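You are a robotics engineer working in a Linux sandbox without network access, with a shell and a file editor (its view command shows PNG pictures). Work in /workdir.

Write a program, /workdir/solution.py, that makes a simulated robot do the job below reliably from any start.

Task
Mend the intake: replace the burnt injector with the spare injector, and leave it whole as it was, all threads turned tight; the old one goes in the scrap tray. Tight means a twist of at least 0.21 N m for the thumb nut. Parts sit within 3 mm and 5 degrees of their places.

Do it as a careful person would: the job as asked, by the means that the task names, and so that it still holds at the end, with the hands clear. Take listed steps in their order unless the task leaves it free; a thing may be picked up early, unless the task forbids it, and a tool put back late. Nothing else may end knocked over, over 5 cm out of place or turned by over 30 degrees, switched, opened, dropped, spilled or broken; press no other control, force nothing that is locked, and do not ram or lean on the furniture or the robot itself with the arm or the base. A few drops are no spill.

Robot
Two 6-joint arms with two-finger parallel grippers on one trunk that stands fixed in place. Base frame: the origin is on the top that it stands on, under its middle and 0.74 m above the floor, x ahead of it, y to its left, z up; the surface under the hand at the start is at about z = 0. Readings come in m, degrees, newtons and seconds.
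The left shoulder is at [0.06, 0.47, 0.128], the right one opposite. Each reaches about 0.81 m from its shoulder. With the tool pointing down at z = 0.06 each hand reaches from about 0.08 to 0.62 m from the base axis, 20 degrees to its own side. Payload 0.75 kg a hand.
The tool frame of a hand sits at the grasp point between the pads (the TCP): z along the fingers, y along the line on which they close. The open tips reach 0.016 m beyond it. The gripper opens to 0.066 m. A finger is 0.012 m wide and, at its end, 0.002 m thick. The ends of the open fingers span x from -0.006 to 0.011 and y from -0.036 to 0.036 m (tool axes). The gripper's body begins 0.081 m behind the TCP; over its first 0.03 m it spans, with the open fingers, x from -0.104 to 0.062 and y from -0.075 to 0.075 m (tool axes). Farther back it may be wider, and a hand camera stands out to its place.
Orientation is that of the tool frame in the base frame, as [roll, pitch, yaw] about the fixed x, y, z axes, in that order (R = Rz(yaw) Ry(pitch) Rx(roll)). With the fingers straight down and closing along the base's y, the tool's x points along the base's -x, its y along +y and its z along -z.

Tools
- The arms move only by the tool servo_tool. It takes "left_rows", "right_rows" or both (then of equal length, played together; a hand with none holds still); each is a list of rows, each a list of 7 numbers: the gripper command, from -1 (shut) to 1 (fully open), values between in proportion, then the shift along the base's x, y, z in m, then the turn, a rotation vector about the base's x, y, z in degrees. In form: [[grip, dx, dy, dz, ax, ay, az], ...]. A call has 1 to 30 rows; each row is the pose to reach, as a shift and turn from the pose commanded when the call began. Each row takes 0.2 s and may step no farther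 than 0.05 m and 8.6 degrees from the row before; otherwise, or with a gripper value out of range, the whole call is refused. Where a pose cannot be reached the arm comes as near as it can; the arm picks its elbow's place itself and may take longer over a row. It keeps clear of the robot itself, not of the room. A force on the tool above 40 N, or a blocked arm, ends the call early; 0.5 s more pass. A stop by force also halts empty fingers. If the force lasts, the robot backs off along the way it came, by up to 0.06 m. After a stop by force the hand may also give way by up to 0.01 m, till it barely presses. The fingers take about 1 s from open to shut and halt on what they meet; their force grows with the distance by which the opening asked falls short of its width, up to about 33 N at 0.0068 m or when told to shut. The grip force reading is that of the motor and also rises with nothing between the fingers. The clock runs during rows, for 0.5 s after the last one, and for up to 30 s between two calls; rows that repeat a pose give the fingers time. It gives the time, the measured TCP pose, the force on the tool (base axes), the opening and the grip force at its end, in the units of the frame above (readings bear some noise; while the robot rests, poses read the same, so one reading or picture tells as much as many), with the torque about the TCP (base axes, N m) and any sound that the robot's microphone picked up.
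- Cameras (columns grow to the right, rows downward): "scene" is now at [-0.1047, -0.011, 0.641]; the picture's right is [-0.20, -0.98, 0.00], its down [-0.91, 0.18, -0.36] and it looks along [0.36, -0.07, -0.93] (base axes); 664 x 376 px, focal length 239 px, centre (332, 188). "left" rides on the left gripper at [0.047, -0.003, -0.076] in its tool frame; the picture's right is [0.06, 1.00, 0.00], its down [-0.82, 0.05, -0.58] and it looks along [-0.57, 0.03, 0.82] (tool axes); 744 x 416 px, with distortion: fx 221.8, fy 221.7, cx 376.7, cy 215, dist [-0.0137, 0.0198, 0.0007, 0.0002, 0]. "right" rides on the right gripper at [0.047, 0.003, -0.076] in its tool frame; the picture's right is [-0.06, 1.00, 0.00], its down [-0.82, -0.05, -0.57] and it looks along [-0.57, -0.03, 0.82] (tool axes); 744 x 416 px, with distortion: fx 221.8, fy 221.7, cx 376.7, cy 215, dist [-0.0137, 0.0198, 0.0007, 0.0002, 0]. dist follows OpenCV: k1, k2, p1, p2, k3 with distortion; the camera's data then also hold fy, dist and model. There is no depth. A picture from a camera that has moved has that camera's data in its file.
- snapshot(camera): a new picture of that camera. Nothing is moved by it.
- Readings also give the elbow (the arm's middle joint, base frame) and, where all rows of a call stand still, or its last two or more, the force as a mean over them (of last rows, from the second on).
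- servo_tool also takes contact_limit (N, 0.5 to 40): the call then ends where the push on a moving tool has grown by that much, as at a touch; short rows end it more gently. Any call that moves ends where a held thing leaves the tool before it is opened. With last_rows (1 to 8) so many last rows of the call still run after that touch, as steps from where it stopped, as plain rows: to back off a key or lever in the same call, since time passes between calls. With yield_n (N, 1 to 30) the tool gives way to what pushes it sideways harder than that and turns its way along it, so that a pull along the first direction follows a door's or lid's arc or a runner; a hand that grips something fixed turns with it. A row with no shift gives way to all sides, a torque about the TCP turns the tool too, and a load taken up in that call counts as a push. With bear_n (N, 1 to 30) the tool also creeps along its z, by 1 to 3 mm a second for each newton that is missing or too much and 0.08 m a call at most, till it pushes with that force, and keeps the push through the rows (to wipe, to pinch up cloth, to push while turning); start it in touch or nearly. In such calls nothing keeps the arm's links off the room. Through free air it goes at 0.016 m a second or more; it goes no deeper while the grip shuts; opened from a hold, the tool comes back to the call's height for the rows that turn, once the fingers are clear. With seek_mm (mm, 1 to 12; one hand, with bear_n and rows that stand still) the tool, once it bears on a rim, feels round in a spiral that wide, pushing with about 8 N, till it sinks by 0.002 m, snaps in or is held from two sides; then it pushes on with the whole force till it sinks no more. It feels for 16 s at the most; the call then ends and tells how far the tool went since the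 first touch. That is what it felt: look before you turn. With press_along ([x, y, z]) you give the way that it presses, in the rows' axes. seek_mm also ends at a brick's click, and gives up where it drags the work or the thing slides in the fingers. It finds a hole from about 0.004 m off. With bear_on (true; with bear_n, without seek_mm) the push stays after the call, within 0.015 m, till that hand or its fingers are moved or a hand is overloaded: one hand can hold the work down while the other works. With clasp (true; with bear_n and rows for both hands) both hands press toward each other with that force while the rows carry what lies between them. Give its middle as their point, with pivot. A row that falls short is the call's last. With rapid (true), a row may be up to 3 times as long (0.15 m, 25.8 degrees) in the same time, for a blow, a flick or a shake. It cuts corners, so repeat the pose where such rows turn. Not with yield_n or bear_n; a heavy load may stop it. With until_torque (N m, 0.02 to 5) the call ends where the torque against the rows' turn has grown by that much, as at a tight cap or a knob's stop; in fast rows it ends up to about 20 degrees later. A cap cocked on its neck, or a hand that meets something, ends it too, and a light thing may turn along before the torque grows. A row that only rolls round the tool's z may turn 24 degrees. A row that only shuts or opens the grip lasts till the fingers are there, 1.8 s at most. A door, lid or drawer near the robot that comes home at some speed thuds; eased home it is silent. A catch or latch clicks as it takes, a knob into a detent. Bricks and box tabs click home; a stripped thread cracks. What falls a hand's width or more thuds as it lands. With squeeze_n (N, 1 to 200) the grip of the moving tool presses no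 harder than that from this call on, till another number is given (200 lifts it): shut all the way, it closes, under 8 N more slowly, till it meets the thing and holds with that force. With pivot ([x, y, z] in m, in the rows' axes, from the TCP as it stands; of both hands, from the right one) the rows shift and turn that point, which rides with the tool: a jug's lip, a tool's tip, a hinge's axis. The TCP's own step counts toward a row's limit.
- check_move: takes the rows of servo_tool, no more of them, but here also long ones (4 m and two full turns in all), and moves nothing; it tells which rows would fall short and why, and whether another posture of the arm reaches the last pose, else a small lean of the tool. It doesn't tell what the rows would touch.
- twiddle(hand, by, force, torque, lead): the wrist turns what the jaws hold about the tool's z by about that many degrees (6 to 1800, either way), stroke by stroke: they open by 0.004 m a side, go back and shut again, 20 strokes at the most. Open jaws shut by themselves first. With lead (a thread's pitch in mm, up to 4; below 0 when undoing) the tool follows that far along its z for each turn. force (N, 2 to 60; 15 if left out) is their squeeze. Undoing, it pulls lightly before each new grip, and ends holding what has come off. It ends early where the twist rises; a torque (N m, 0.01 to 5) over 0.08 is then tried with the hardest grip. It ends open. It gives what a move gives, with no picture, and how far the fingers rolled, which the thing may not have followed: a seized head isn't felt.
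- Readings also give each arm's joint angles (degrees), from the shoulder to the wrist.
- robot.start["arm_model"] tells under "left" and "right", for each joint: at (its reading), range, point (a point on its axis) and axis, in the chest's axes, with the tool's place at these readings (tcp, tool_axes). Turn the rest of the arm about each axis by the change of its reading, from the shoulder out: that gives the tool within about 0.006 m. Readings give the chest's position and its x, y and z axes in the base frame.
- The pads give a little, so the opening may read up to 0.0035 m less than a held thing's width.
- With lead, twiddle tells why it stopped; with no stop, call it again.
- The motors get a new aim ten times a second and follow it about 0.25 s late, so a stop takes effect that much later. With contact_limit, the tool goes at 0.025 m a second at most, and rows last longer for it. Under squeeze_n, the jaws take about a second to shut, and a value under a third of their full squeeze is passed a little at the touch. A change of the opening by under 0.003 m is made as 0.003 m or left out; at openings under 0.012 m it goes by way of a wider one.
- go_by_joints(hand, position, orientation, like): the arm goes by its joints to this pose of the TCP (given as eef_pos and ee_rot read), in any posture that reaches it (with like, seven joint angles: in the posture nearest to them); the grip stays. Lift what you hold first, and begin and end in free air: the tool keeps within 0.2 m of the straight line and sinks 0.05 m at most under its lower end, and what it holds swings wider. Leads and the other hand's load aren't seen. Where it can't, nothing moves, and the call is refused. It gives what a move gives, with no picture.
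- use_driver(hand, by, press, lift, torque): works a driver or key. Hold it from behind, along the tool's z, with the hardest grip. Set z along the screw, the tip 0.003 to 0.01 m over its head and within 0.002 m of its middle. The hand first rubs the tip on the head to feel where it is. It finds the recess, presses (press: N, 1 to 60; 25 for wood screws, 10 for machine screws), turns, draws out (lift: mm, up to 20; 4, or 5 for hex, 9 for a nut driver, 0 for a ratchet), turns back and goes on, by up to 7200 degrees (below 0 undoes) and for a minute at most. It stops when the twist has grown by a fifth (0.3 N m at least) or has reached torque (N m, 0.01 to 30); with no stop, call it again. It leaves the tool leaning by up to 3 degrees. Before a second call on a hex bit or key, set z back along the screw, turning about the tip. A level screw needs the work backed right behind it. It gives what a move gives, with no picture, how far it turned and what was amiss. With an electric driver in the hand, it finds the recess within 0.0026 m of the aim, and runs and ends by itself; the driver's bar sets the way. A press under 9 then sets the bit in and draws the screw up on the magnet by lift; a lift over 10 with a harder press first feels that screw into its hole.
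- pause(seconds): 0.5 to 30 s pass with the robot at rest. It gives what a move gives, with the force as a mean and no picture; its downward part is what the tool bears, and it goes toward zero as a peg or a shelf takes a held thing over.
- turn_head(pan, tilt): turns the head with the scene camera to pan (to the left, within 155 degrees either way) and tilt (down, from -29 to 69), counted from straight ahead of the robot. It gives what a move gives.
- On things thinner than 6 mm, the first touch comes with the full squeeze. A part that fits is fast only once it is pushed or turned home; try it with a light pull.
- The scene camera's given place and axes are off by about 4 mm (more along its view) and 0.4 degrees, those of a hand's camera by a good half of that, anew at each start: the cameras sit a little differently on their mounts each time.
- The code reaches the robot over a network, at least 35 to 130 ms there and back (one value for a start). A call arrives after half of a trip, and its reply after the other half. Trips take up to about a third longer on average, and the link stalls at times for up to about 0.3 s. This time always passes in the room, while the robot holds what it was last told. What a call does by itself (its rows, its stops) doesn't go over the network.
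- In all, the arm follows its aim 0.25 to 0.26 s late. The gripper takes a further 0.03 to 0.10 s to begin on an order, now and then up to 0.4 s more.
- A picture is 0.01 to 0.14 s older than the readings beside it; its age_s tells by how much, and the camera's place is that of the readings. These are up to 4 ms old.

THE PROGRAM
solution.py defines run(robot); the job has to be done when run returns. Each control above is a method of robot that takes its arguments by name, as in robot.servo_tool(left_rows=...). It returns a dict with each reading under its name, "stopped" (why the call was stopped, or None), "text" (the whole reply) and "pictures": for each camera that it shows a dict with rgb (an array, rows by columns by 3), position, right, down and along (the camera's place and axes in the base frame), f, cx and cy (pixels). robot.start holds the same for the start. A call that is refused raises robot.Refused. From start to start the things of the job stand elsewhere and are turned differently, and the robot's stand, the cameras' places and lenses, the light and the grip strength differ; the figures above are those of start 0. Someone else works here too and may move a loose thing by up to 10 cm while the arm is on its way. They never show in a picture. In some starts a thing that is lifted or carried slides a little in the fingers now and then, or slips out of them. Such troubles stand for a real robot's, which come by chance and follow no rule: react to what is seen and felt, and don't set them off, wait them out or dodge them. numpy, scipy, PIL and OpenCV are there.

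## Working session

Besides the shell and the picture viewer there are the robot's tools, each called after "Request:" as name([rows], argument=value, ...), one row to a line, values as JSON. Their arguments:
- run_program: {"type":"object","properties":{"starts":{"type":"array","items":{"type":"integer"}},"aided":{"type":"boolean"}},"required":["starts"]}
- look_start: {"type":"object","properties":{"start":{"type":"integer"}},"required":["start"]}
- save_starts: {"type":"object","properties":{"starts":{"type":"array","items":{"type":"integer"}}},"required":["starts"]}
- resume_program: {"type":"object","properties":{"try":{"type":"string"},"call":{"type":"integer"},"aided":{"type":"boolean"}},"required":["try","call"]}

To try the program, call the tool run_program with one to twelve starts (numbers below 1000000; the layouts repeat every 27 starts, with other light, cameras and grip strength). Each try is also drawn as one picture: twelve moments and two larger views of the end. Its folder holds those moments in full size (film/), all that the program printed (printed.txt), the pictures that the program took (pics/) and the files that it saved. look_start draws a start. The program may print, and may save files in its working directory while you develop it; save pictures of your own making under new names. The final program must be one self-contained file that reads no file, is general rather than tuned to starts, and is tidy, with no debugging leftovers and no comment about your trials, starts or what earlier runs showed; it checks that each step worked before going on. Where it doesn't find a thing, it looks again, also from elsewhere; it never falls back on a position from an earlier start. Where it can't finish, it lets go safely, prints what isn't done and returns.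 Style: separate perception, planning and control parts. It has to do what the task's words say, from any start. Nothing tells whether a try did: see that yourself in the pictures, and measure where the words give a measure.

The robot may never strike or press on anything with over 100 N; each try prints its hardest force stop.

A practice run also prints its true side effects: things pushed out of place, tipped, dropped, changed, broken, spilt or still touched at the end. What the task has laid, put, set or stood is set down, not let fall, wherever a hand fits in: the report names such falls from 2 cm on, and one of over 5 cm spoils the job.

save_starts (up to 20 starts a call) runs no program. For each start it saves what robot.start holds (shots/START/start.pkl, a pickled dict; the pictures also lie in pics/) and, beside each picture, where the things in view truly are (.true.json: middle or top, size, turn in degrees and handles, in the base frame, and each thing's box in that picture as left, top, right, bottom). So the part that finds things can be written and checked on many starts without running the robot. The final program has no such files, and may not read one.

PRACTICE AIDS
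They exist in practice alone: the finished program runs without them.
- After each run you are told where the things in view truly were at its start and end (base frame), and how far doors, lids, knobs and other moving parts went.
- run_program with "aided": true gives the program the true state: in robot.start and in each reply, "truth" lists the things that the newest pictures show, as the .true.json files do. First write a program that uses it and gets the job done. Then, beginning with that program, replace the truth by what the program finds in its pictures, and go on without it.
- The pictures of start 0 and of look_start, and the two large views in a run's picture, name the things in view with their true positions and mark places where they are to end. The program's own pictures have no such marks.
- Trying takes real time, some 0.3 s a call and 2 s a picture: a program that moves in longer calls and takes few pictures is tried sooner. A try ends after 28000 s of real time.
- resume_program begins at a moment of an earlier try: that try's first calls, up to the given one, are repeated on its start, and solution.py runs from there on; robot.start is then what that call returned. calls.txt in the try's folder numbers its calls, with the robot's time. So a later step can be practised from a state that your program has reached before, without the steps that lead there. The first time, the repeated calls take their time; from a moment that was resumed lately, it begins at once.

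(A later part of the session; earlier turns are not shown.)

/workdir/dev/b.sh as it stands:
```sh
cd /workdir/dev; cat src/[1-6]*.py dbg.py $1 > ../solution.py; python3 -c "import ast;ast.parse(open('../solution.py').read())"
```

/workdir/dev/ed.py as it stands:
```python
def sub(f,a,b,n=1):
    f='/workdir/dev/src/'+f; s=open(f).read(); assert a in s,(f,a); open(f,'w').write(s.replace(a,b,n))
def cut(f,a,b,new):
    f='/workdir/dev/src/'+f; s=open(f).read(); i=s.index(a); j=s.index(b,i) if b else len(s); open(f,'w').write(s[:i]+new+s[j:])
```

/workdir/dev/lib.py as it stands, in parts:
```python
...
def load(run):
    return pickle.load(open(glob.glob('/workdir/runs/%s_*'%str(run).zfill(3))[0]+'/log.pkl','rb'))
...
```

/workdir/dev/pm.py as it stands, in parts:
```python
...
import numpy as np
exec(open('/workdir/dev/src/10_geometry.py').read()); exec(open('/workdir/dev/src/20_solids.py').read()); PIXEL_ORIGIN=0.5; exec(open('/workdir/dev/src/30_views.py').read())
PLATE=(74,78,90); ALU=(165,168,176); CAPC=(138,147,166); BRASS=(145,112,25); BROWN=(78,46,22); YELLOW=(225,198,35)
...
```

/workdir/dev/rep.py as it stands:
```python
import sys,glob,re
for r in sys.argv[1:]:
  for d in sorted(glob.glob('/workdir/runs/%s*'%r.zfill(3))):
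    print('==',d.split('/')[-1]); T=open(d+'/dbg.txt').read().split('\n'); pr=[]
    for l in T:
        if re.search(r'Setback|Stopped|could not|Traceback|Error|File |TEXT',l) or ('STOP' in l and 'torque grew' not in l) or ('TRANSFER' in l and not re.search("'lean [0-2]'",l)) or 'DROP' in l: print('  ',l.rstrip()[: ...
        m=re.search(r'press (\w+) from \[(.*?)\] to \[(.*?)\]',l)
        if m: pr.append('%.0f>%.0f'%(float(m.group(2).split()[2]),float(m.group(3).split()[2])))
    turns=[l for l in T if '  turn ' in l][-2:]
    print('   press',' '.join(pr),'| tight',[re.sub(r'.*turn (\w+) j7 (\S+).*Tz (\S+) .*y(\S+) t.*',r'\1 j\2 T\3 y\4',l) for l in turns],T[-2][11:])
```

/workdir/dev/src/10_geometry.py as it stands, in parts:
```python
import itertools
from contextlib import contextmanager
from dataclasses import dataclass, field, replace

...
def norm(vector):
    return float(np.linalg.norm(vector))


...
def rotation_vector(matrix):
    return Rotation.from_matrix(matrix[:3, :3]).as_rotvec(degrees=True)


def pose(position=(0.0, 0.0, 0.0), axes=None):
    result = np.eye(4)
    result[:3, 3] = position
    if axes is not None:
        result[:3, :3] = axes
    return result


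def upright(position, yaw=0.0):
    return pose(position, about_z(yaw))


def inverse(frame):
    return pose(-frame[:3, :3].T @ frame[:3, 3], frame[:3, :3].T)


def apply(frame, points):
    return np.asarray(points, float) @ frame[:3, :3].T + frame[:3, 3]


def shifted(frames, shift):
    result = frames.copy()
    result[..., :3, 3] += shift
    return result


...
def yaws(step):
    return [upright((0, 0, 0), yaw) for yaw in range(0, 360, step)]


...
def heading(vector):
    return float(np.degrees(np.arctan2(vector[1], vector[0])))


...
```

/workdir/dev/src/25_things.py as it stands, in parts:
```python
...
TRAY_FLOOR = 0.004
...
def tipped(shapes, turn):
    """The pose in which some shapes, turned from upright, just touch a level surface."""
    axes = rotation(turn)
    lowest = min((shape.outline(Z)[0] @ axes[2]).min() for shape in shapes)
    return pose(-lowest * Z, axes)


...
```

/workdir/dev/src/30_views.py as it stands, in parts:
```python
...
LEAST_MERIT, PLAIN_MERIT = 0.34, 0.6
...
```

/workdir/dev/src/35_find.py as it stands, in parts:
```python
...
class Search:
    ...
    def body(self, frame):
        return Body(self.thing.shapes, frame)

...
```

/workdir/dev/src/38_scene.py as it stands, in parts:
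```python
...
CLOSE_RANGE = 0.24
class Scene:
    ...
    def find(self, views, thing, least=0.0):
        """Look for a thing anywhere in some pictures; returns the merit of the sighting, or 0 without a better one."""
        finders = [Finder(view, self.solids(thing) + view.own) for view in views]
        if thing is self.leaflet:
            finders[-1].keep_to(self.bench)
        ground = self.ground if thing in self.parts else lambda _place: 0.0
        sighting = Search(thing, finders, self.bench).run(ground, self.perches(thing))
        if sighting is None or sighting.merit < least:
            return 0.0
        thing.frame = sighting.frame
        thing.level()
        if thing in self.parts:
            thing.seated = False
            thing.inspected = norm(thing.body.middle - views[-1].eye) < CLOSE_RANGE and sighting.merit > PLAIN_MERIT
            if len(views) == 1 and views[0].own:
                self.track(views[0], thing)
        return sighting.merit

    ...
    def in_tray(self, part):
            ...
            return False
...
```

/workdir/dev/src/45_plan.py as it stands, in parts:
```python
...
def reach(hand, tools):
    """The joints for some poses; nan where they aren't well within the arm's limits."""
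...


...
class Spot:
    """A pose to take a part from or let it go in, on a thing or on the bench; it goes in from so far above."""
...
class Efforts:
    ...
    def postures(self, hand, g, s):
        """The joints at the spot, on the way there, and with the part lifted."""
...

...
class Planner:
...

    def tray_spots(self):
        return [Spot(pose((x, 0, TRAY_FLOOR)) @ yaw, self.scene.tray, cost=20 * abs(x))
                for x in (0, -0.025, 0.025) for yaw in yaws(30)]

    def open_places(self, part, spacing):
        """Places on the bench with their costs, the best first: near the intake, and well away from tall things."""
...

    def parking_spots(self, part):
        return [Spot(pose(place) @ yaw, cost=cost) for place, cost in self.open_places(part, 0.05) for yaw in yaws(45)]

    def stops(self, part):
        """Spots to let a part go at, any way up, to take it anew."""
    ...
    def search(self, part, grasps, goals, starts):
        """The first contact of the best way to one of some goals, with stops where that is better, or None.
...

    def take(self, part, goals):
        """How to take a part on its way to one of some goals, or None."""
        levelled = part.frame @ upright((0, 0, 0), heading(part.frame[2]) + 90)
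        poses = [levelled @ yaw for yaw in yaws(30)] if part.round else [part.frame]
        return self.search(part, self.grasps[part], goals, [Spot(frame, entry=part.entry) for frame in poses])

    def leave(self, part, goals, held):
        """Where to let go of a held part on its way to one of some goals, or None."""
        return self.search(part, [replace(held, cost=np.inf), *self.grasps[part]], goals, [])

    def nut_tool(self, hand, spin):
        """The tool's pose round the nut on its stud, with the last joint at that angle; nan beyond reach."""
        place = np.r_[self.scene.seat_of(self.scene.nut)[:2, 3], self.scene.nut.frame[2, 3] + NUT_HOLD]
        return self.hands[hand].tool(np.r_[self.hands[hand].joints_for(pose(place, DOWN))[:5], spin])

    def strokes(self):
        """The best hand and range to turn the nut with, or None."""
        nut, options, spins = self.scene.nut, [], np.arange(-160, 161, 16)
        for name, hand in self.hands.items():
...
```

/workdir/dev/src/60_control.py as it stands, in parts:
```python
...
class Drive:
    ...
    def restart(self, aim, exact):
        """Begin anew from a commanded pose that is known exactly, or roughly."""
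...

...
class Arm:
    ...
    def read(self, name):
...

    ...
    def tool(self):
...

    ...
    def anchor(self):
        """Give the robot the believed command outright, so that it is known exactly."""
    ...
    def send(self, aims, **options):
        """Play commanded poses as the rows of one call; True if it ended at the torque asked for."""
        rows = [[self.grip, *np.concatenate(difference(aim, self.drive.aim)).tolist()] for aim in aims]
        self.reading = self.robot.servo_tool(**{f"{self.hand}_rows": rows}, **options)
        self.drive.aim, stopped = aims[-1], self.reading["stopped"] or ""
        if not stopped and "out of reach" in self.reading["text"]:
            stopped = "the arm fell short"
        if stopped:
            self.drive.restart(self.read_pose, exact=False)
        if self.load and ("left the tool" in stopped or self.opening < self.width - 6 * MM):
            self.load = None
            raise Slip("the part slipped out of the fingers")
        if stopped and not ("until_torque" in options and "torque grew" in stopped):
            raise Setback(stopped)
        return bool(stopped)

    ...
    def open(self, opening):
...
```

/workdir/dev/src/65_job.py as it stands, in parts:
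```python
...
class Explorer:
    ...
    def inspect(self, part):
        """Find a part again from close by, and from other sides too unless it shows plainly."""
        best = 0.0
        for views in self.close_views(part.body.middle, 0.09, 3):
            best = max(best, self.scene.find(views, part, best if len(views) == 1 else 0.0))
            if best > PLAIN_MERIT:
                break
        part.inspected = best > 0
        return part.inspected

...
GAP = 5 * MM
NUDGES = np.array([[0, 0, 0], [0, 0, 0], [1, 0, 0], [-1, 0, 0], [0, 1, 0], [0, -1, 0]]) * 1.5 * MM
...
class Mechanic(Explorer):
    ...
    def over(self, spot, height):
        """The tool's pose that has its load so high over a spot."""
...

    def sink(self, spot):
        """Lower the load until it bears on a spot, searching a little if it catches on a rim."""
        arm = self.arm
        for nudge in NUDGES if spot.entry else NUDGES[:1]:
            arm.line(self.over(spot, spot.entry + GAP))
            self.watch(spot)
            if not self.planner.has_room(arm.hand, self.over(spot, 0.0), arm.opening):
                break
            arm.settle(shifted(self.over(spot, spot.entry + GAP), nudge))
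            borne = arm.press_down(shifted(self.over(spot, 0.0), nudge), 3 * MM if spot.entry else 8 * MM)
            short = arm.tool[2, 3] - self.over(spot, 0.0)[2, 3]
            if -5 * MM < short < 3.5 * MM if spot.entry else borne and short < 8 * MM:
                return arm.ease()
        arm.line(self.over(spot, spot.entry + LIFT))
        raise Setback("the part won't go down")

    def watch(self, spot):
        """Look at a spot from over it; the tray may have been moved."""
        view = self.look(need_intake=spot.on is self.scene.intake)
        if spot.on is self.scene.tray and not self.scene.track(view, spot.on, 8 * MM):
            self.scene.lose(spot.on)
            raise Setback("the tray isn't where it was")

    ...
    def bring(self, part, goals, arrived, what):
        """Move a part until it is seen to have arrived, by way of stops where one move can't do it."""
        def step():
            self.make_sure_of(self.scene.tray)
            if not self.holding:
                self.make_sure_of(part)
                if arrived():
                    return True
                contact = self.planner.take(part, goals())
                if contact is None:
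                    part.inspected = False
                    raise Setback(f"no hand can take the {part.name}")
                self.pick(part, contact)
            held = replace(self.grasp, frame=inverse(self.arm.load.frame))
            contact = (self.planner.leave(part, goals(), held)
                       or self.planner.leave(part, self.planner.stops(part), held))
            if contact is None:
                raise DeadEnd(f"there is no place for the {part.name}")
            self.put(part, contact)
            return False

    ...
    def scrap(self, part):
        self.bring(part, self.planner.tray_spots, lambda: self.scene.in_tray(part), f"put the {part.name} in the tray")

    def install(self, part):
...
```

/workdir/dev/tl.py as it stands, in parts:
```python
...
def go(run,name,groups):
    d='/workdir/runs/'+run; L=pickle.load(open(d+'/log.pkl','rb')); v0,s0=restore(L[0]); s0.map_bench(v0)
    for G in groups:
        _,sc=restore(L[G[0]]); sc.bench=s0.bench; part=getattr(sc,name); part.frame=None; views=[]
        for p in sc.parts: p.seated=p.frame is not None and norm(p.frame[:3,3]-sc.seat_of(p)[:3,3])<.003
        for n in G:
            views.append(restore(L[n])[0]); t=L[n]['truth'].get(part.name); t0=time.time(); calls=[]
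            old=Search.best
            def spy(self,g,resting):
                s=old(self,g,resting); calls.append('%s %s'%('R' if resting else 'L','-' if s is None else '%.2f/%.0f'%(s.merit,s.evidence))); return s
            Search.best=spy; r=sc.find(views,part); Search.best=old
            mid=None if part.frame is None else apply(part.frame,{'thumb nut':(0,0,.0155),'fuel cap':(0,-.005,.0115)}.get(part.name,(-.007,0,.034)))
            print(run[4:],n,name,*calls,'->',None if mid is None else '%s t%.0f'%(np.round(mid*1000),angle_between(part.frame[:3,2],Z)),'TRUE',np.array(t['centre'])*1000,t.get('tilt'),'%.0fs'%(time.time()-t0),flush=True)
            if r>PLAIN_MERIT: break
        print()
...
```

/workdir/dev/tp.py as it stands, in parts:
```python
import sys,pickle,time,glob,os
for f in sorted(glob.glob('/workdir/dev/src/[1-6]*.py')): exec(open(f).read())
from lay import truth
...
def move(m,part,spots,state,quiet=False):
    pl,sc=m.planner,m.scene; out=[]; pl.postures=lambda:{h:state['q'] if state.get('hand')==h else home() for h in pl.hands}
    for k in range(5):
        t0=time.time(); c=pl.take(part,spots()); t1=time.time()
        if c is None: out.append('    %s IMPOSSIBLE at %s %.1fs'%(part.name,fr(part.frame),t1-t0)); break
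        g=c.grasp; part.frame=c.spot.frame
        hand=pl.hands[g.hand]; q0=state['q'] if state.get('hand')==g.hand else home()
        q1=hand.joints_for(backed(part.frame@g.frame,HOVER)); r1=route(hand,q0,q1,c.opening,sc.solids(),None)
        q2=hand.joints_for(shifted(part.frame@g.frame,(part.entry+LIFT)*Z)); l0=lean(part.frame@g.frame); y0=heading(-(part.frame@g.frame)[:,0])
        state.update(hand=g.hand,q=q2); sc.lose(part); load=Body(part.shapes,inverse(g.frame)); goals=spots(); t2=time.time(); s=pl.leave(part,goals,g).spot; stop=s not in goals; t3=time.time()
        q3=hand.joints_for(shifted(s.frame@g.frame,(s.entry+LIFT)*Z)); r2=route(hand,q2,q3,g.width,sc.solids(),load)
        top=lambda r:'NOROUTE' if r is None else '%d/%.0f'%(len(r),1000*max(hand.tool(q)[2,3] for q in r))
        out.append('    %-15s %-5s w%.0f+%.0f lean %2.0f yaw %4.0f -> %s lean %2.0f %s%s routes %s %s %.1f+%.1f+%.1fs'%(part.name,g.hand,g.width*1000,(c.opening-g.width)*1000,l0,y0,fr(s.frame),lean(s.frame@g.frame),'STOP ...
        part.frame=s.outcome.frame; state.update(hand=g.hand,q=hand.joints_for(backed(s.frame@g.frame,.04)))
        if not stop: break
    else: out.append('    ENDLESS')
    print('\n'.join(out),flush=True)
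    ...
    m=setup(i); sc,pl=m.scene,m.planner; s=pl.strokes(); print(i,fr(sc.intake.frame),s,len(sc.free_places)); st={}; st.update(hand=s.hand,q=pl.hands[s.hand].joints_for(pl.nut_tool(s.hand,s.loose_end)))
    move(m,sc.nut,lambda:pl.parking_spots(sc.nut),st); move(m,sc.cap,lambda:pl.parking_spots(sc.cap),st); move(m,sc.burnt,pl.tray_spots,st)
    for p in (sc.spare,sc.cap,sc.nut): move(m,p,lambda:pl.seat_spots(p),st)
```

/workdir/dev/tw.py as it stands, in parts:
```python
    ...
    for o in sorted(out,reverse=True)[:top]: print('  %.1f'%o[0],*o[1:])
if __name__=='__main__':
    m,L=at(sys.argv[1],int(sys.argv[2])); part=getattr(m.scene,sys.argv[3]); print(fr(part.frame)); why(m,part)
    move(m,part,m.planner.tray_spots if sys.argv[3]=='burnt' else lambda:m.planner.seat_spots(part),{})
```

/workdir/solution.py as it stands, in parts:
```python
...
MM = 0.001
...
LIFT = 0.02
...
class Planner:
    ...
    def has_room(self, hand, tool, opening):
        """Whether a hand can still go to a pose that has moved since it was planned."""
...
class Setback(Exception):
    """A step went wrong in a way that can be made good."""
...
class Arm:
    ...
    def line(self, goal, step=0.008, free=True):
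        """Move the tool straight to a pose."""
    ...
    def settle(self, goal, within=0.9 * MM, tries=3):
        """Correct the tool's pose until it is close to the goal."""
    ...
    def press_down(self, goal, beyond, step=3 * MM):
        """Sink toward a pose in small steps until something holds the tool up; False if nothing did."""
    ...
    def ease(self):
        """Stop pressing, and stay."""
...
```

```bash
cd /workdir/dev; cat > /tmp/e.py <<'E'
import sys; sys.path.insert(0,'/workdir/dev')
from ed import *
# several sides for parts that are not upright
sub('38_scene.py','''            thing.inspected = norm(thing.body.middle - views[-1].eye) < CLOSE_RANGE and sighting.merit > PLAIN_MERIT
''','''            close = norm(thing.body.middle - views[-1].eye) < CLOSE_RANGE
            thing.inspected = close and sighting.merit > PLAIN_MERIT and thing.frame[2, 2] > 0.99
''')
sub('65_job.py','''from other sides too unless it shows plainly."""''','''from other sides too unless it plainly stands upright."""''')
sub('65_job.py','''            if best > PLAIN_MERIT:
                break
        part.inspected = best > 0''','''            if part.inspected:
                break
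        part.inspected = best > 0''')
# lying in the tray, any attitude as a last resort, no part below the bench
sub('45_plan.py','''        return [Spot(pose((x, 0, TRAY_FLOOR)) @ yaw, self.scene.tray, cost=20 * abs(x))
                for x in (0, -0.025, 0.025) for yaw in yaws(30)]
''','''        rests = [shifted(rest, -apply(rest, part.shapes[0].middle) * [1, 1, 0]) for rest in part.rests]
        return [Spot(pose((x, 0, TRAY_FLOOR)) @ yaw @ rest, self.scene.tray, cost=20 * abs(x))
                for x in (0, -0.02, 0.02) for yaw in yaws(30) for rest in rests]
''')
sub('45_plan.py','def tray_spots(self):','def tray_spots(self, part):')
sub('65_job.py','''        self.bring(part, self.planner.tray_spots, lambda: self.scene.in_tray(part), f"put the {part.name} in the tray")
''','''        self.bring(part, lambda: self.planner.tray_spots(part), lambda: self.scene.in_tray(part),
                   f"put the {part.name} in the tray")
''')
sub('45_plan.py','''    def parking_spots(self, part):
        return [Spot(pose(place) @ yaw, cost=cost) for place, cost in self.open_places(part, 0.05) for yaw in yaws(45)]
''','''    def parking_spots(self, part, turn=(0, 0, 0)):
        """Spots on the bench for a part that is upright, or turned from that."""
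        touching = tipped(part.shapes, turn)
        return [Spot(pose(place) @ yaw @ touching, cost=cost)
                for place, cost in self.open_places(part, 0.05) for yaw in yaws(45)]
''')
cut('45_plan.py','    def take(self','    def nut_tool','''    def take(self, part, goals):
        """How to take a part on its way to one of some goals, or else to the open bench; None if no hand can."""
        turn = rotation_vector(part.frame)
        frame = shifted(part.frame, max(0.0, tipped(part.shapes, turn)[2, 3] - part.frame[2, 3]) * Z)
        levelled = frame @ upright((0, 0, 0), heading(frame[2]) + 90)
        poses = [levelled @ yaw for yaw in yaws(30)] if part.round else [frame]
        starts = [Spot(there, entry=part.entry) for there in poses]
        return (self.search(part, self.grasps[part], goals, starts)
                or self.search(part, self.grasps[part], self.parking_spots(part, turn), starts))

    def leave(self, part, goals, held):
        """Where to let go of a held part on its way to one of some goals, or else on the open bench; or None."""
        grasps = [replace(held, cost=np.inf), *self.grasps[part]]
        turn = rotation_vector(self.hands[held.hand].tool(self.postures()[held.hand]) @ inverse(held.frame))
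        return (self.search(part, grasps, goals, [])
                or self.search(part, grasps, self.stops(part) + self.parking_spots(part, turn), []))

''')
sub('65_job.py','''            held = replace(self.grasp, frame=inverse(self.arm.load.frame))
            contact = (self.planner.leave(part, goals(), held)
                       or self.planner.leave(part, self.planner.stops(part), held))
''','''            contact = self.planner.leave(part, goals(), replace(self.grasp, frame=inverse(self.arm.load.frame)))
''')
# back off after falling short
cut('60_control.py','        self.drive.aim, stopped = aims[-1]','        if self.load and ("left the tool"','''        stopped, short = self.reading["stopped"] or "", re.search(r"out of reach.*?row (\\d+)", self.reading["text"])
        if stopped:
            self.drive.restart(self.read_pose, exact=False)
        elif short:
            stopped = "the arm fell short"
            self.drive.restart([self.drive.aim, *aims][max(0, int(short[1]) - 2)], exact=False)
            self.anchor()
        else:
            self.drive.aim = aims[-1]
''')
sub('10_geometry.py','import itertools\n','import itertools\nimport re\n')
E
python3 /tmp/e.py; sed -i 's/pl.tray_spots,/lambda:pl.tray_spots(sc.burnt),/' tp.py; sed -i 's/m.planner.tray_spots if/(lambda:m.planner.tray_spots(part)) if/' tw.py; sed -i "s/pl.leave(part,goals,g)/pl.leave(part,goals,g)/" tp.py; python3 tw.py 030_start86 45 spare | tail -5; python3 tw.py 030_start82 40 burnt | tail -4; python3 - <<'E'
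import sys; sys.argv=['x']
exec(open('tl.py').read().replace("if r>PLAIN_MERIT: break","").split("if __name__")[0])
go('030_start87','nut',[[52,53],[53,52]]); go('030_start88','nut',[[74,76],[57,58]])
E
```

```text
    spare injector  right w20+13 lean  9 yaw   80 -> [ 300. -440.   30.] y-141 t111 lean  9 STOP routes 3/78 3/66 1.0+1.3+0.3s
    spare injector  right w20+13 lean  9 yaw   80 -> [ 300. -440.   30.] y-141 t111 lean  9 STOP routes 3/78 3/66 1.0+1.3+0.3s
    spare injector  right w20+13 lean  9 yaw   80 -> [ 300. -440.   30.] y-141 t111 lean  9 STOP routes 3/78 3/66 0.9+1.4+0.2s
    spare injector  right w20+13 lean  9 yaw   80 -> [ 300. -440.   30.] y-141 t111 lean  9 STOP routes 3/78 3/66 1.3+1.6+0.3s
    ENDLESS
  -1.1 right 0.0156 15 0 bench fingers
  -1.7 right 0.0116 30 0 bench fingers
  -1.8 right 0.0116 30 0 bench fingers
    burnt injector  right w12+13 lean  3 yaw  -45 -> [ 177. -202.   14.] y84 t90 lean  0  routes 3/369 3/95 0.1+0.1+0.2s
start87 52 nut R 0.60/1927 -> [ 295. -465.   12.] t73 TRUE [ 297. -449.   12.] 73 4s
start87 53 nut R 0.63/3242 -> [ 297. -448.   12.] t73 TRUE [ 297. -449.   12.] 73 5s

start87 53 nut R 0.69/1240 -> [ 297. -448.   12.] t73 TRUE [ 297. -449.   12.] 73 2s
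start87 52 nut R 0.35/1864 L 0.63/3231 L 0.63/3235 -> [ 298. -446.   12.] t73 TRUE [ 297. -449.   12.] 73 12s

start88 74 nut R 0.62/2424 -> [234. 258.  11.] t73 TRUE [223. 243.  12.] 74 3s
start88 76 nut R 0.59/4702 L 0.55/4752 L 0.61/4639 -> [234. 259.  12.] t73 TRUE [223. 243.  12.] 74 11s

start88 57 nut R 0.52/1805 -> [-32. 249.  13.] t90 TRUE [-29. 247.  14.] 90 2s
start88 58 nut R 0.60/3644 L 0.58/3556 L 0.57/3519 -> [-31. 247.  14.] t90 TRUE [-29. 247.  14.] 90 8s
```

```bash
cd /workdir/dev; cat > /tmp/e.py <<'E'
import sys; sys.path.insert(0,'/workdir/dev')
from ed import *
cut('65_job.py','    def sink(self','    def watch(self','''    def sink(self, spot):
        """Lower the load until it bears on a spot, searching a little if it catches on a rim."""
        arm = self.arm
        for nudge in NUDGES if spot.entry else NUDGES[:1]:
            arm.line(self.over(spot, spot.entry + GAP))
            self.watch(spot)
            if not self.planner.has_room(arm.hand, self.over(spot, 0.0), arm.opening):
                break
            arm.settle(shifted(self.over(spot, spot.entry + GAP), nudge))
            borne = arm.press_down(shifted(self.over(spot, 0.0), nudge), 3 * MM if spot.entry else 30 * MM)
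            short = arm.tool[2, 3] - self.over(spot, 0.0)[2, 3]
            if (-5 * MM < short < 3.5 * MM) if spot.entry else (borne and short < 8 * MM):
                return arm.ease()
            if short < 0:
                break
        self.grasp = replace(self.grasp, can_fit=False)
        arm.line(self.over(spot, spot.entry + LIFT))
        raise Setback("the part won't go down")

''')
E
python3 /tmp/e.py; sh b.sh; grep -c MIS_PARTS ../solution.py
```

```text
0
```

Request:
run_program(starts=[108,109,110,111,113,114,116,118,121,122,131,132], aided=true)

```text
start 108: the program ran to its end; ended at 510 s after 326 calls; force stops 0; side effects: none; picture: runs/032_start108/film.png
truly, at the start (base frame, m): spare injector middle [0.078, 0.173, 0.034], turned 44.0 degrees; fuel cap middle [0.12, 0.045, 0.133], turned -90.0 degrees; thumb nut middle [0.12, 0.014, 0.143], turned -90.0 degrees; burnt injector middle [0.113, 0.05, 0.1], turned -90.0 degrees; intake scrap top [0.122, -0.172, 0.004], turned -54.0 degrees; injector change leaflet middle [0.347, 0.034, 0.133], turned -90.0 degrees
truly, at the end (base frame, m): spare injector middle [0.113, 0.05, 0.1], turned -90.0 degrees; fuel cap middle [0.12, 0.044, 0.133], turned -90.0 degrees; thumb nut middle [0.12, 0.014, 0.143], turned -75.0 degrees; burnt injector middle [0.113, -0.172, 0.038], turned -83.0 degrees; intake scrap top [0.122, -0.172, 0.004], turned -54.0 degrees
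[324] The intake is mended.

start 109: the program ran to its end; ended at 493 s after 316 calls; force stops 0; side effects: none; picture: runs/032_start109/film.png
truly, at the start (base frame, m): spare injector middle [0.192, 0.141, 0.034], turned 30.0 degrees; fuel cap middle [0.12, 0.045, 0.133], turned -90.0 degrees; thumb nut middle [0.12, 0.014, 0.143], turned -90.0 degrees; burnt injector middle [0.113, 0.05, 0.1], turned -90.0 degrees; intake scrap top [0.219, -0.203, 0.004], turned -96.0 degrees; injector change leaflet middle [0.383, 0.138, 0.133], turned -75.0 degrees; scrap tray middle [0.219, -0.203, 0.023], turned -96.0 degrees
truly, at the end (base frame, m): spare injector middle [0.113, 0.05, 0.1], turned -90.0 degrees; fuel cap middle [0.12, 0.044, 0.133], turned -90.0 degrees; thumb nut middle [0.12, 0.014, 0.143], turned -60.0 degrees; burnt injector middle [0.213, -0.197, 0.038], turned -126.0 degrees; intake scrap top [0.219, -0.203, 0.004], turned -96.0 degrees; injector change leaflet middle [0.383, 0.138, 0.133], turned -75.0 degrees
[314] The intake is mended.

start 110: the program ran to its end; ended at 476 s after 316 calls; force stops 0; side effects: none; picture: runs/032_start110/film.png
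truly, at the start (base frame, m): spare injector middle [0.061, 0.229, 0.034], turned -28.0 degrees; fuel cap middle [0.12, -0.055, 0.133], turned -90.0 degrees; thumb nut middle [0.12, -0.086, 0.143], turned -90.0 degrees; burnt injector middle [0.113, -0.05, 0.1], turned -90.0 degrees; intake scrap top [0.024, -0.244, 0.004], turned -51.0 degrees; injector change leaflet middle [0.385, -0.115, 0.133], turned -96.0 degrees; scrap tray middle [0.024, -0.244, 0.023], turned -51.0 degrees
truly, at the end (base frame, m): spare injector middle [0.113, -0.05, 0.1], turned -89.0 degrees; fuel cap middle [0.12, -0.055, 0.133], turned -90.0 degrees; thumb nut middle [0.12, -0.086, 0.143], turned -61.0 degrees; burnt injector middle [0.017, -0.245, 0.038], turned -80.0 degrees; intake scrap top [0.024, -0.244, 0.004], turned -51.0 degrees
[314] The intake is mended.

start 111: the program ran to its end; ended at 757 s after 439 calls; force stops 0; side effects: none; picture: runs/032_start111/film.png
truly, at the start (base frame, m): spare injector middle [0.534, -0.063, 0.034], turned 57.0 degrees; fuel cap middle [0.38, 0.055, 0.133], turned 90.0 degrees; thumb nut middle [0.38, 0.086, 0.143], turned 90.0 degrees; burnt injector middle [0.387, 0.05, 0.1], turned 90.0 degrees; intake scrap top [0.392, 0.319, 0.004], turned 98.0 degrees; scrap tray middle [0.392, 0.319, 0.023], turned 98.0 degrees; injector change leaflet middle [0.177, -0.042, 0.133], turned 90.0 degrees
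truly, at the end (base frame, m): spare injector middle [0.387, 0.05, 0.1], turned 90.0 degrees; fuel cap middle [0.38, 0.055, 0.133], turned 90.0 degrees; thumb nut middle [0.38, 0.086, 0.143], turned 87.0 degrees; burnt injector middle [0.399, 0.323, 0.038], turned 128.0 degrees; intake scrap top [0.392, 0.319, 0.004], turned 98.0 degrees; scrap tray middle [0.392, 0.319, 0.023], turned 98.0 degrees
[173] Setback while trying to fit the spare injector: the fingers missed the spare injector.
[197] Setback while trying to fit the spare injector: the fingers missed the spare injector.
[437] The intake is mended.

start 113: the program ran to its end; ended at 526 s after 370 calls; force stops 0; side effects: none; picture: runs/032_start113/film.png
truly, at the start (base frame, m): spare injector middle [0.346, -0.319, 0.034], turned 99.0 degrees; fuel cap middle [0.38, -0.145, 0.133], turned 90.0 degrees; thumb nut middle [0.38, -0.114, 0.143], turned 90.0 degrees; burnt injector middle [0.387, -0.15, 0.1], turned 90.0 degrees; intake scrap top [0.404, 0.162, 0.004], turned 101.0 degrees; injector change leaflet middle [0.194, -0.148, 0.133], turned 87.0 degrees; scrap tray middle [0.404, 0.162, 0.023], turned 101.0 degrees
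truly, at the end (base frame, m): spare injector middle [0.387, -0.15, 0.1], turned 90.0 degrees; fuel cap middle [0.38, -0.144, 0.133], turned 90.0 degrees; thumb nut middle [0.38, -0.114, 0.143], turned 53.0 degrees; burnt injector middle [0.411, 0.163, 0.038], turned 100.0 degrees; intake scrap top [0.404, 0.162, 0.004], turned 101.0 degrees; injector change leaflet middle [0.194, -0.148, 0.133], turned 87.0 degrees
[368] The intake is mended.

start 114: the program ran to its end; ended at 509 s after 330 calls; force stops 0; side effects: none; picture: runs/032_start114/film.png
truly, at the start (base frame, m): spare injector middle [0.125, 0.224, 0.037], turned 12.0 degrees; fuel cap middle [0.12, -0.055, 0.133], turned -90.0 degrees; thumb nut middle [0.12, -0.086, 0.143], turned -90.0 degrees; burnt injector middle [0.113, -0.05, 0.1], turned -90.0 degrees; intake scrap top [0.045, -0.216, 0.004], turned -108.0 degrees; injector change leaflet middle [0.369, -0.101, 0.133], turned -76.0 degrees; scrap tray middle [0.045, -0.216, 0.023], turned -108.0 degrees
truly, at the end (base frame, m): spare injector middle [0.113, -0.05, 0.1], turned -91.0 degrees; fuel cap middle [0.12, -0.055, 0.133], turned -90.0 degrees; thumb nut middle [0.12, -0.086, 0.143], turned -90.0 degrees; burnt injector middle [0.037, -0.217, 0.038], turned -78.0 degrees; intake scrap top [0.045, -0.216, 0.004], turned -108.0 degrees
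[195] Setback while trying to fit the fuel cap: the fuel cap isn't where it was.
[328] The intake is mended.

start 116: the program ran to its end; ended at 516 s after 330 calls; force stops 0; side effects: none; picture: runs/032_start116/film.png
truly, at the start (base frame, m): spare injector middle [0.072, 0.079, 0.034], turned 47.0 degrees; fuel cap middle [0.12, -0.005, 0.133], turned -90.0 degrees; thumb nut middle [0.12, -0.036, 0.143], turned -90.0 degrees; burnt injector middle [0.113, 0.0, 0.1], turned -90.0 degrees; intake scrap top [0.063, -0.166, 0.004], turned -79.0 degrees; injector change leaflet middle [0.324, 0.051, 0.133], turned -77.0 degrees; scrap tray middle [0.063, -0.166, 0.023], turned -79.0 degrees
truly, at the end (base frame, m): spare injector middle [0.113, 0.0, 0.1], turned -90.0 degrees; fuel cap middle [0.12, -0.005, 0.133], turned -90.0 degrees; thumb nut middle [0.12, -0.036, 0.143], turned -74.0 degrees; burnt injector middle [0.054, -0.167, 0.038], turned -78.0 degrees; intake scrap top [0.063, -0.166, 0.004], turned -79.0 degrees
[328] The intake is mended.

start 118: the program ran to its end; ended at 556 s after 371 calls; force stops 0; side effects: none; picture: runs/032_start118/film.png
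truly, at the start (base frame, m): spare injector middle [0.188, 0.04, 0.034], turned -87.0 degrees; fuel cap middle [0.03, 0.105, 0.133], turned 90.0 degrees; thumb nut middle [0.03, 0.136, 0.143], turned 90.0 degrees; burnt injector middle [0.037, 0.1, 0.1], turned 90.0 degrees; intake scrap top [0.118, 0.255, 0.004], turned 87.0 degrees; scrap tray middle [0.118, 0.255, 0.023], turned 87.0 degrees
truly, at the end (base frame, m): spare injector middle [0.037, 0.1, 0.1], turned 90.0 degrees; fuel cap middle [0.03, 0.105, 0.133], turned 90.0 degrees; thumb nut middle [0.03, 0.136, 0.143], turned 55.0 degrees; burnt injector middle [0.126, 0.258, 0.038], turned 117.0 degrees; intake scrap top [0.118, 0.255, 0.004], turned 87.0 degrees; scrap tray middle [0.118, 0.255, 0.023], turned 87.0 degrees
[85] Setback while trying to set the thumb nut aside: the part slipped out of the fingers.
[207] Setback while trying to fit the thumb nut: the part slipped out of the fingers.
[258] Setback while trying to fit the thumb nut: the part slipped out of the fingers.
[369] The intake is mended.

start 121: the program ran to its end; ended at 549 s after 329 calls; force stops 0; side effects: none; picture: runs/032_start121/film.png
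truly, at the start (base frame, m): spare injector middle [0.093, 0.036, 0.034], turned -63.0 degrees; fuel cap middle [0.03, 0.105, 0.133], turned 90.0 degrees; thumb nut middle [0.03, 0.136, 0.143], turned 90.0 degrees; burnt injector middle [0.037, 0.1, 0.1], turned 90.0 degrees; intake scrap top [0.111, 0.254, 0.004], turned 74.0 degrees; scrap tray middle [0.111, 0.254, 0.023], turned 74.0 degrees
truly, at the end (base frame, m): spare injector middle [0.037, 0.1, 0.1], turned 90.0 degrees; fuel cap middle [0.03, 0.105, 0.133], turned 90.0 degrees; thumb nut middle [0.03, 0.136, 0.143], turned 117.0 degrees; burnt injector middle [0.143, 0.26, 0.013], turned 120.0 degrees; scrap tray middle [0.112, 0.254, 0.023], turned 74.0 degrees
[327] The intake is mended.

start 122: the program ran to its end; ended at 559 s after 338 calls; force stops 0; side effects: none; picture: runs/032_start122/film.png
truly, at the start (base frame, m): spare injector middle [0.194, 0.153, 0.034], turned 132.0 degrees; fuel cap middle [0.12, -0.055, 0.133], turned -90.0 degrees; thumb nut middle [0.12, -0.086, 0.143], turned -90.0 degrees; burnt injector middle [0.113, -0.05, 0.1], turned -90.0 degrees; intake scrap top [0.077, -0.259, 0.004], turned -99.0 degrees; injector change leaflet middle [0.283, -0.149, 0.133], turned -90.0 degrees; scrap tray middle [0.077, -0.259, 0.023], turned -99.0 degrees
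truly, at the end (base frame, m): spare injector middle [0.113, -0.05, 0.1], turned -90.0 degrees; fuel cap middle [0.12, -0.056, 0.133], turned -89.0 degrees; thumb nut middle [0.12, -0.086, 0.143], turned 87.0 degrees; burnt injector middle [0.07, -0.261, 0.038], turned -68.0 degrees; intake scrap top [0.077, -0.259, 0.004], turned -99.0 degrees; injector change leaflet middle [0.283, -0.149, 0.133], turned -90.0 degrees
[336] The intake is mended.

start 131: the program ran to its end; ended at 551 s after 364 calls; force stops 0; side effects: none; picture: runs/032_start131/film.png
truly, at the start (base frame, m): spare injector middle [0.168, 0.196, 0.009], turned 47.0 degrees; fuel cap middle [0.12, 0.095, 0.133], turned -90.0 degrees; thumb nut middle [0.12, 0.064, 0.143], turned -90.0 degrees; burnt injector middle [0.113, 0.1, 0.1], turned -90.0 degrees; intake scrap top [0.044, -0.171, 0.004], turned -55.0 degrees
truly, at the end (base frame, m): spare injector middle [0.113, 0.1, 0.1], turned -90.0 degrees; fuel cap middle [0.12, 0.094, 0.133], turned -90.0 degrees; thumb nut middle [0.12, 0.064, 0.143], turned -97.0 degrees; burnt injector middle [0.031, -0.148, 0.038], turned -175.0 degrees
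[362] The intake is mended.

start 132: the program ran to its end; ended at 516 s after 323 calls; force stops 0; side effects: none; picture: runs/032_start132/film.png
truly, at the start (base frame, m): spare injector middle [0.104, 0.109, 0.037], turned -109.0 degrees; fuel cap middle [0.12, -0.055, 0.133], turned -90.0 degrees; thumb nut middle [0.12, -0.086, 0.143], turned -90.0 degrees; burnt injector middle [0.113, -0.05, 0.1], turned -90.0 degrees; intake scrap top [0.023, -0.224, 0.004], turned -75.0 degrees
truly, at the end (base frame, m): spare injector middle [0.113, -0.05, 0.1], turned -90.0 degrees; fuel cap middle [0.12, -0.055, 0.133], turned -90.0 degrees; thumb nut middle [0.12, -0.086, 0.143], turned -105.0 degrees; burnt injector middle [0.015, -0.225, 0.038], turned -75.0 degrees; intake scrap top [0.023, -0.224, 0.004], turned -75.0 degrees
[321] The intake is mended.
```

```bash
cd /workdir; python3 dev/rep.py 32 | cut -c1-200; grep "  turn \|free\|STOP" runs/032_start122/dbg.txt | tail -14 | cut -c1-170
```

```text
== 032_start108
   press 6>1 4>-0 4>0 26>-1 22>-0 8>-0 | tight ['True j-132 T-0.34 y-74.0', 'True j-9 T-0.19 y-75.0'] cpu 84 s, looks 58
== 032_start109
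   press 3>0 5>4 6>0 26>-0 22>0 11>-0 | tight ['True j-116 T-0.35 y-60.0', 'True j-2 T-0.45 y-60.0'] cpu 85 s, looks 59
== 032_start110
   press 4>-1 4>0 5>-1 26>-0 22>-0 10>-1 | tight ['True j102 T-0.22 y-60.0', 'True j10 T-0.03 y-61.0'] cpu 83 s, looks 60
== 032_start111
   [157  268] TRANSFER spare injector ('right', 'lean 30', 'yaw 27', 0.0116, 0.013, 3.0) 0.4s
   [173  294] Setback while trying to fit the spare injector: the fingers missed the spare injector.
   [182  319] TRANSFER spare injector ('right', 'lean 30', 'yaw 25', 0.0156, 0.013, 3.0) 0.7s
   [197  355] Setback while trying to fit the spare injector: the fingers missed the spare injector.
   [206  380] TRANSFER spare injector ('right', 'lean 30', 'yaw -151', 0.0156, 0.013, 3.0) 0.8s
   [221  428] SPOT [ 460.  -120.     9.8] y45.0 t90.0 lean 30 STOPOVER  0.8s
   [237  453] TRANSFER spare injector ('left', 'lean 30', 'yaw -46', 0.0116, 0.013, 3.0) 0.8s
   [252  482] SPOT [300. 440.   0.] y135.0 t0.0 lean 60 STOPOVER  0.6s
   press 4>0 3>-0 4>1 5>-2 4>-0 27>1 22>-1 9>-1 | tight ['True j-127 T-0.26 y87.0', 'True j-2 T-0.25 y87.0'] cpu 167 s, looks 88
== 032_start113
   [118  191] TRANSFER burnt injector ('right', 'lean 30', 'yaw 60', 0.0116, 0.013, 3.0) 2.5s
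   [132  212] SPOT [380.   0.   0.] y180.0 t0.0 lean 30 STOPOVER  0.7s
   press 4>-1 4>0 4>2 6>-0 25>1 22>17 23>17 22>17 23>-0 12>-0 | tight ['True j131 T-0.18 y54.0', 'True j7 T-0.09 y53.0'] cpu 96 s, looks 68
== 032_start114
   [195  312] Setback while trying to fit the fuel cap: the fuel cap isn't where it was.
   press 6>0 6>0 6>0 25>0 23>-0 10>-1 | tight ['True j134 T-0.26 y-89.0', 'True j11 T0.02 y-90.0'] cpu 92 s, looks 62
== 032_start116
   press 6>-0 5>1 4>1 25>19 26>-1 23>-0 10>-2 | tight ['True j122 T-0.34 y-74.0', 'True j2 T-0.28 y-74.0'] cpu 85 s, looks 60
== 032_start118
   [ 83  142]   STOP stopped in row 13 (left hand): the held thing left the tool; the commanded pose is now the
   [ 85  145] Setback while trying to set the thumb nut aside: the part slipped out of the fingers.
   [205  305]   STOP stopped in row 7 (left hand): the held thing left the tool; the commanded pose is now the
   [207  308] Setback while trying to fit the thumb nut: the part slipped out of the fingers.
   [217  331] TRANSFER thumb nut ('left', 'lean 23', 'yaw -10', 0.028, 0.013, 0.0) 1.3s
   [229  357] SPOT [140. 120.   0.] y-135.0 t0.0 lean 45 STOPOVER  0.9s
   [256  391]   STOP stopped in row 7 (left hand): the held thing left the tool; the commanded pose is now the
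   [258  394] Setback while trying to fit the thumb nut: the part slipped out of the fingers.
   press 3>-0 5>0 26>-1 23>-0 4>-2 9>-0 | tight ['True j-84 T-0.08 y73.0', 'True j-19 T-0.17 y55.0'] cpu 115 s, looks 72
== 032_start121
   press 5>-1 5>-2 4>0 25>-1 22>-1 10>-1 | tight ['True j-108 T-0.13 y133.0', 'True j-17 T-0.16 y117.0'] cpu 136 s, looks 65
== 032_start122
   press 5>1 6>-0 5>-0 27>18 27>-1 23>-0 10>-2 | tight ['True j101 T-0.17 y88.0', 'True j10 T-0.13 y87.0'] cpu 96 s, looks 62
== 032_start131
   [121  218] TRANSFER burnt injector ('left', 'lean 15', 'yaw -0', 0.0196, 0.013, 0.0) 0.6s
   [155  269] SPOT [300.  320.    9.8] y135.0 t90.0 lean 0 STOPOVER  0.8s
   [168  283] TRANSFER spare injector ('left', 'lean 45', 'yaw -134', 0.0116, 0.013, 3.0) 0.5s
   [181  303] SPOT [300. 320.   0.] y-90.0 t0.0 lean 45 STOPOVER  0.6s
   press 4>1 4>2 4>0 5>2 4>2 28>-0 23>0 11>-0 | tight ['True j-127 T-0.27 y-96.0', 'True j-1 T-0.3 y-97.0'] cpu 108 s, looks 71
== 032_start132
   press 4>0 5>1 5>0 26>-2 23>-1 11>-1 | tight ['True j121 T-0.18 y-92.0', 'True j25 T-0.28 y-105.0'] cpu 91 s, looks 60
[ 79  160]   free False
[ 88  174]   turn False j7 -159 rise 6.4 F [-0.4 -2.   4.8] Tz -0.08 TRUE [120. -86. 149.] y-17.0 t0
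[ 89  175]   free True
[267  445]   turn False j7 159 rise 5.1 F [-1.4 -0.3  5.5] Tz 0.07 TRUE [120. -86. 149.] y143.0 t0
[269  447]   free False
[279  463]   turn False j7 159 rise 4.2 F [ 2.3  4.6 -0.4] Tz 0.06 TRUE [120. -86. 148.] y-177.0 t0
[289  478]   turn False j7 159 rise 3.3 F [-0.1  2.   4.9] Tz 0.08 TRUE [120. -86. 147.] y-137.0 t0
[298  493]   turn False j7 159 rise 2.5 F [2.1 2.5 6.5] Tz 0.08 TRUE [120. -86. 146.] y-96.0 t0
[307  507]   turn False j7 159 rise 1.6 F [-0.4 -0.3  2. ] Tz 0.09 TRUE [120. -86. 145.] y-55.0 t0
[316  522]   turn False j7 159 rise 0.7 F [0.2 0.1 3.4] Tz 0.08 TRUE [120. -86. 144.] y-15.0 t0
[325  537]   STOP stopped in row 6 (right hand): the torque grew by the amount asked; the commanded pose is 
[325  537]   turn True j7 101 rise 0.0 F [-0.3 -0.4 -0.5] Tz -0.17 TRUE [120. -86. 143.] y88.0 t0
[333  549]   STOP stopped in row 8 (right hand): the torque grew by the amount asked; the commanded pose is 
[333  549]   turn True j7 10 rise 0.0 F [ 0.7 -1.2 -2. ] Tz -0.13 TRUE [120. -86. 143.] y87.0 t0
```

```bash
cd /workdir; f() { grep -v "settle\|look#\|  turn" runs/032_start$1/dbg.txt | awk -F'[][]' -v a=$2 -v b=$3 '{split($2,x," "); if (x[1]>=a && x[1]<=b) print}' | cut -c1-170; }; f 111 160 215; echo; f 118 82 86; f 118 203 208; f 118 252 259; echo; grep -A8 "TRANSFER burnt" runs/032_start121/dbg.txt >/dev/null; grep "burnt\|SPOT" runs/032_start121/dbg.txt | tail -9 | cut -c1-170
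```

```text
[161  281]   track spare injector 0.62 [517.5 -63.1  -0.6] y146.7 t0.0 0.62/177 TRUE [534. -63.  34.] y57.0 t0
[165  284]   track spare injector 0.57 [517.3 -63.2  -0.5] y146.9 t0.0 0.57/185 0.60/189 TRUE [534. -63.  34.] y57.0 t0
[167  287]   track spare injector 0.55 [517.7 -63.2  -0. ] y147.8 t0.0 0.55/190 0.56/192 TRUE [534. -63.  34.] y57.0 t0
[171  291]   shut False 17.7 32.8 [515.  -63.7  69.7]
[173  294] Setback while trying to fit the spare injector: the fingers missed the spare injector.
[174  294]   track spare injector 0.62 [516.8  -4.3  11.5] y-68.5 t90.0 0.53/132 0.63/132 TRUE [556.  18.   9.] y113.0 t90
[174  294]   find#35 spare injector 0.53 x1 [516.8  -4.3  11.5] y-68.5 t90.0  TRUE [556.  18.   9.] y113.0 t90
[177  301]   track spare injector 0.54 [518.3  -6.1   9.4] y-67.5 t90.0 0.54/185 0.59/185 TRUE [556.  18.   9.] y113.0 t90
[177  301]   find#36 spare injector 0.52 x1 [518.3  -6.1   9.4] y-67.5 t90.0  TRUE [556.  18.   9.] y113.0 t90
[179  308]   track spare injector 0.53 [519.   -2.3   9.2] y-66.6 t90.0 0.53/181 0.58/178 TRUE [556.  18.   9.] y113.0 t90
[179  308]   find#37 spare injector 0.52 x1 [519.   -2.3   9.2] y-66.6 t90.0  TRUE [556.  18.   9.] y113.0 t90
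[182  319]   track spare injector 0.65 [516.7  -4.8   8.8] y-67.8 t90.0 0.66/198 TRUE [556.  18.   9.] y113.0 t90
[182  319]   find#38 spare injector 0.63 x1 [516.7  -4.8   8.8] y-67.8 t90.0  TRUE [556.  18.   9.] y113.0 t90
[182  319]   find#38 spare injector 0.56 x3 [516.4  -4.9   9.5] y-67.9 t90.0  TRUE [556.  18.   9.] y113.0 t90
[182  319] TRANSFER spare injector ('right', 'lean 30', 'yaw 25', 0.0156, 0.013, 3.0) 0.7s
[185  342]   track spare injector 0.61 [518.3  -4.3  10. ] y-67.7 t90.0 0.61/178 TRUE [556.  18.   9.] y113.0 t90
[188  345]   track spare injector 0.58 [518.3  -3.9   9.8] y-67.8 t90.0 0.58/172 0.58/173 TRUE [556.  18.   9.] y113.0 t90
[191  347]   track spare injector 0.51 [518.5  -4.7  10.1] y-67.5 t90.0 0.52/161 0.52/159 TRUE [556.  18.   9.] y113.0 t90
[195  352]   shut False 18.0 33.0 [529.9  -0.7  21.2]
[197  355] Setback while trying to fit the spare injector: the fingers missed the spare injector.
[198  355]   track spare injector 0.58 [521.2  -7.1   9.8] y-64.2 t90.0 0.58/161 0.59/162 TRUE [556.  16.   9.] y116.0 t90
[198  355]   find#42 spare injector 0.56 x1 [521.2  -7.1   9.8] y-64.2 t90.0  TRUE [556.  16.   9.] y116.0 t90
[201  362]   track spare injector 0.58 [520.8  -7.8   9.3] y-64.2 t90.0 0.58/180 0.59/182 TRUE [556.  16.   9.] y116.0 t90
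[201  362]   find#43 spare injector 0.56 x1 [520.8  -7.8   9.3] y-64.2 t90.0  TRUE [556.  16.   9.] y116.0 t90
[203  370]   find#44 spare injector 0.0 x1 [520.8  -7.8   9.3] y-64.2 t90.0  TRUE [556.  16.   9.] y116.0 t90
[206  380]   track spare injector 0.64 [518.6  -8.    8.7] y-64.5 t90.0 0.65/191 TRUE [556.  16.   9.] y116.0 t90
[206  380]   find#45 spare injector 0.61 x1 [518.6  -8.    8.7] y-64.5 t90.0  TRUE [556.  16.   9.] y116.0 t90
[206  380]   find#45 spare injector 0.57 x3 [518.4  -8.    9.4] y-64.6 t90.0  TRUE [556.  16.   9.] y116.0 t90
[206  380] TRANSFER spare injector ('right', 'lean 30', 'yaw -151', 0.0156, 0.013, 3.0) 0.8s
[210  414]   track spare injector 0.63 [518.6  -7.7   8.7] y-64.6 t90.0 0.64/205 TRUE [556.  16.   9.] y116.0 t90
[212  417]   track spare injector 0.65 [518.8  -8.    8.6] y-64.5 t90.0 0.65/207 TRUE [556.  16.   9.] y116.0 t90

[ 82  138] SPOT [-20. 240.   0.] y0.0 t0.0 lean 0   0.3s
[ 83  142]   STOP stopped in row 13 (left hand): the held thing left the tool; the commanded pose is now the
[ 85  145] Setback while trying to set the thumb nut aside: the part slipped out of the fingers.
[ 86  145]   track thumb nut 0.82 [-19.7 238.   -0.9] y125.3 t0.0 0.82/73 TRUE [-14. 237.  16.] y105.0 t0
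[ 86  145]   find#12 thumb nut 0.82 x1 [-19.7 238.   -0.9] y125.3 t0.0  TRUE [-14. 237.  16.] y105.0 t0
[ 86  145] TRANSFER fuel cap ('left', 'lean 0', 'yaw -90', 0.022, 0.013, 0.0) 0.4s
[204  303]   shut True 26.9 33.0 [-21.2 236.6  34.5]
[205  305]   STOP stopped in row 7 (left hand): the held thing left the tool; the commanded pose is now the 
[207  308] Setback while trying to fit the thumb nut: the part slipped out of the fingers.
[208  308]   track thumb nut 0.68 [-19.5 237.4   6.9] y-99.9 t73.0 0.69/99 TRUE [-28. 238.  12.] y84.0 t73
[208  308]   find#41 thumb nut 0.69 x1 [-19.5 237.4   6.9] y-99.9 t73.0  TRUE [-28. 238.  12.] y84.0 t73
[253  386]   track thumb nut 0.83 [139.8 119.2   0.4] y-128.9 t0.0 0.83/76 TRUE [146. 117.  16.] y62.0 t0
[255  389]   shut True 26.5 32.5 [141.6 117.   34.4]
[256  391]   STOP stopped in row 7 (left hand): the held thing left the tool; the commanded pose is now the 
[258  394] Setback while trying to fit the thumb nut: the part slipped out of the fingers.
[259  394]   track thumb nut 0.82 [140.4 119.3   0.1] y-5.9 t0.0 0.82/74 TRUE [146. 117.  16.] y66.0 t0
[259  394]   find#54 thumb nut 0.82 x1 [140.4 119.3   0.1] y-5.9 t0.0  TRUE [146. 117.  16.] y66.0 t0
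[259  394] TRANSFER thumb nut ('left', 'lean 0', 'yaw -45', 0.028, 0.013, 0.0) 0.0s

[150  264]   track burnt injector 0.0 [119.6 249.6   4.3] y-166.4 t0.4 0.16/126 0.28/121 TRUE [143. 260.  13.] y120.0 t90
[153  268]   track burnt injector 0.59 [118.9 248.5  13.4] y120.6 t90.0 0.59/138 0.57/154 TRUE [143. 260.  13.] y120.0 t90
[153  268]   find#32 burnt injector 0.57 x1 [118.9 248.5  13.4] y120.6 t90.0  TRUE [143. 260.  13.] y120.0 t90
[155  275]   find#33 burnt injector 0.0 x1 [118.9 248.5  13.4] y120.6 t90.0  TRUE [143. 260.  13.] y120.0 t90
[157  282]   find#34 burnt injector 0.0 x1 [118.9 248.5  13.4] y120.6 t90.0  TRUE [143. 260.  13.] y120.0 t90
[157  282]   find#34 burnt injector 0.53 x3 [119.7 248.5  13.6] y120.6 t90.0  TRUE [143. 260.  13.] y120.0 t90
[168  319] SPOT [39.4 97.6 66.1] y-179.6 t0.0 lean 0   0.0s
[200  362] SPOT [ 39.4  97.6 121.1] y-179.6 t0.0 lean 0   0.0s
[229  398] SPOT [ 39.1 133.6 134.6] y-179.6 t0.0 lean 0   0.0s
```

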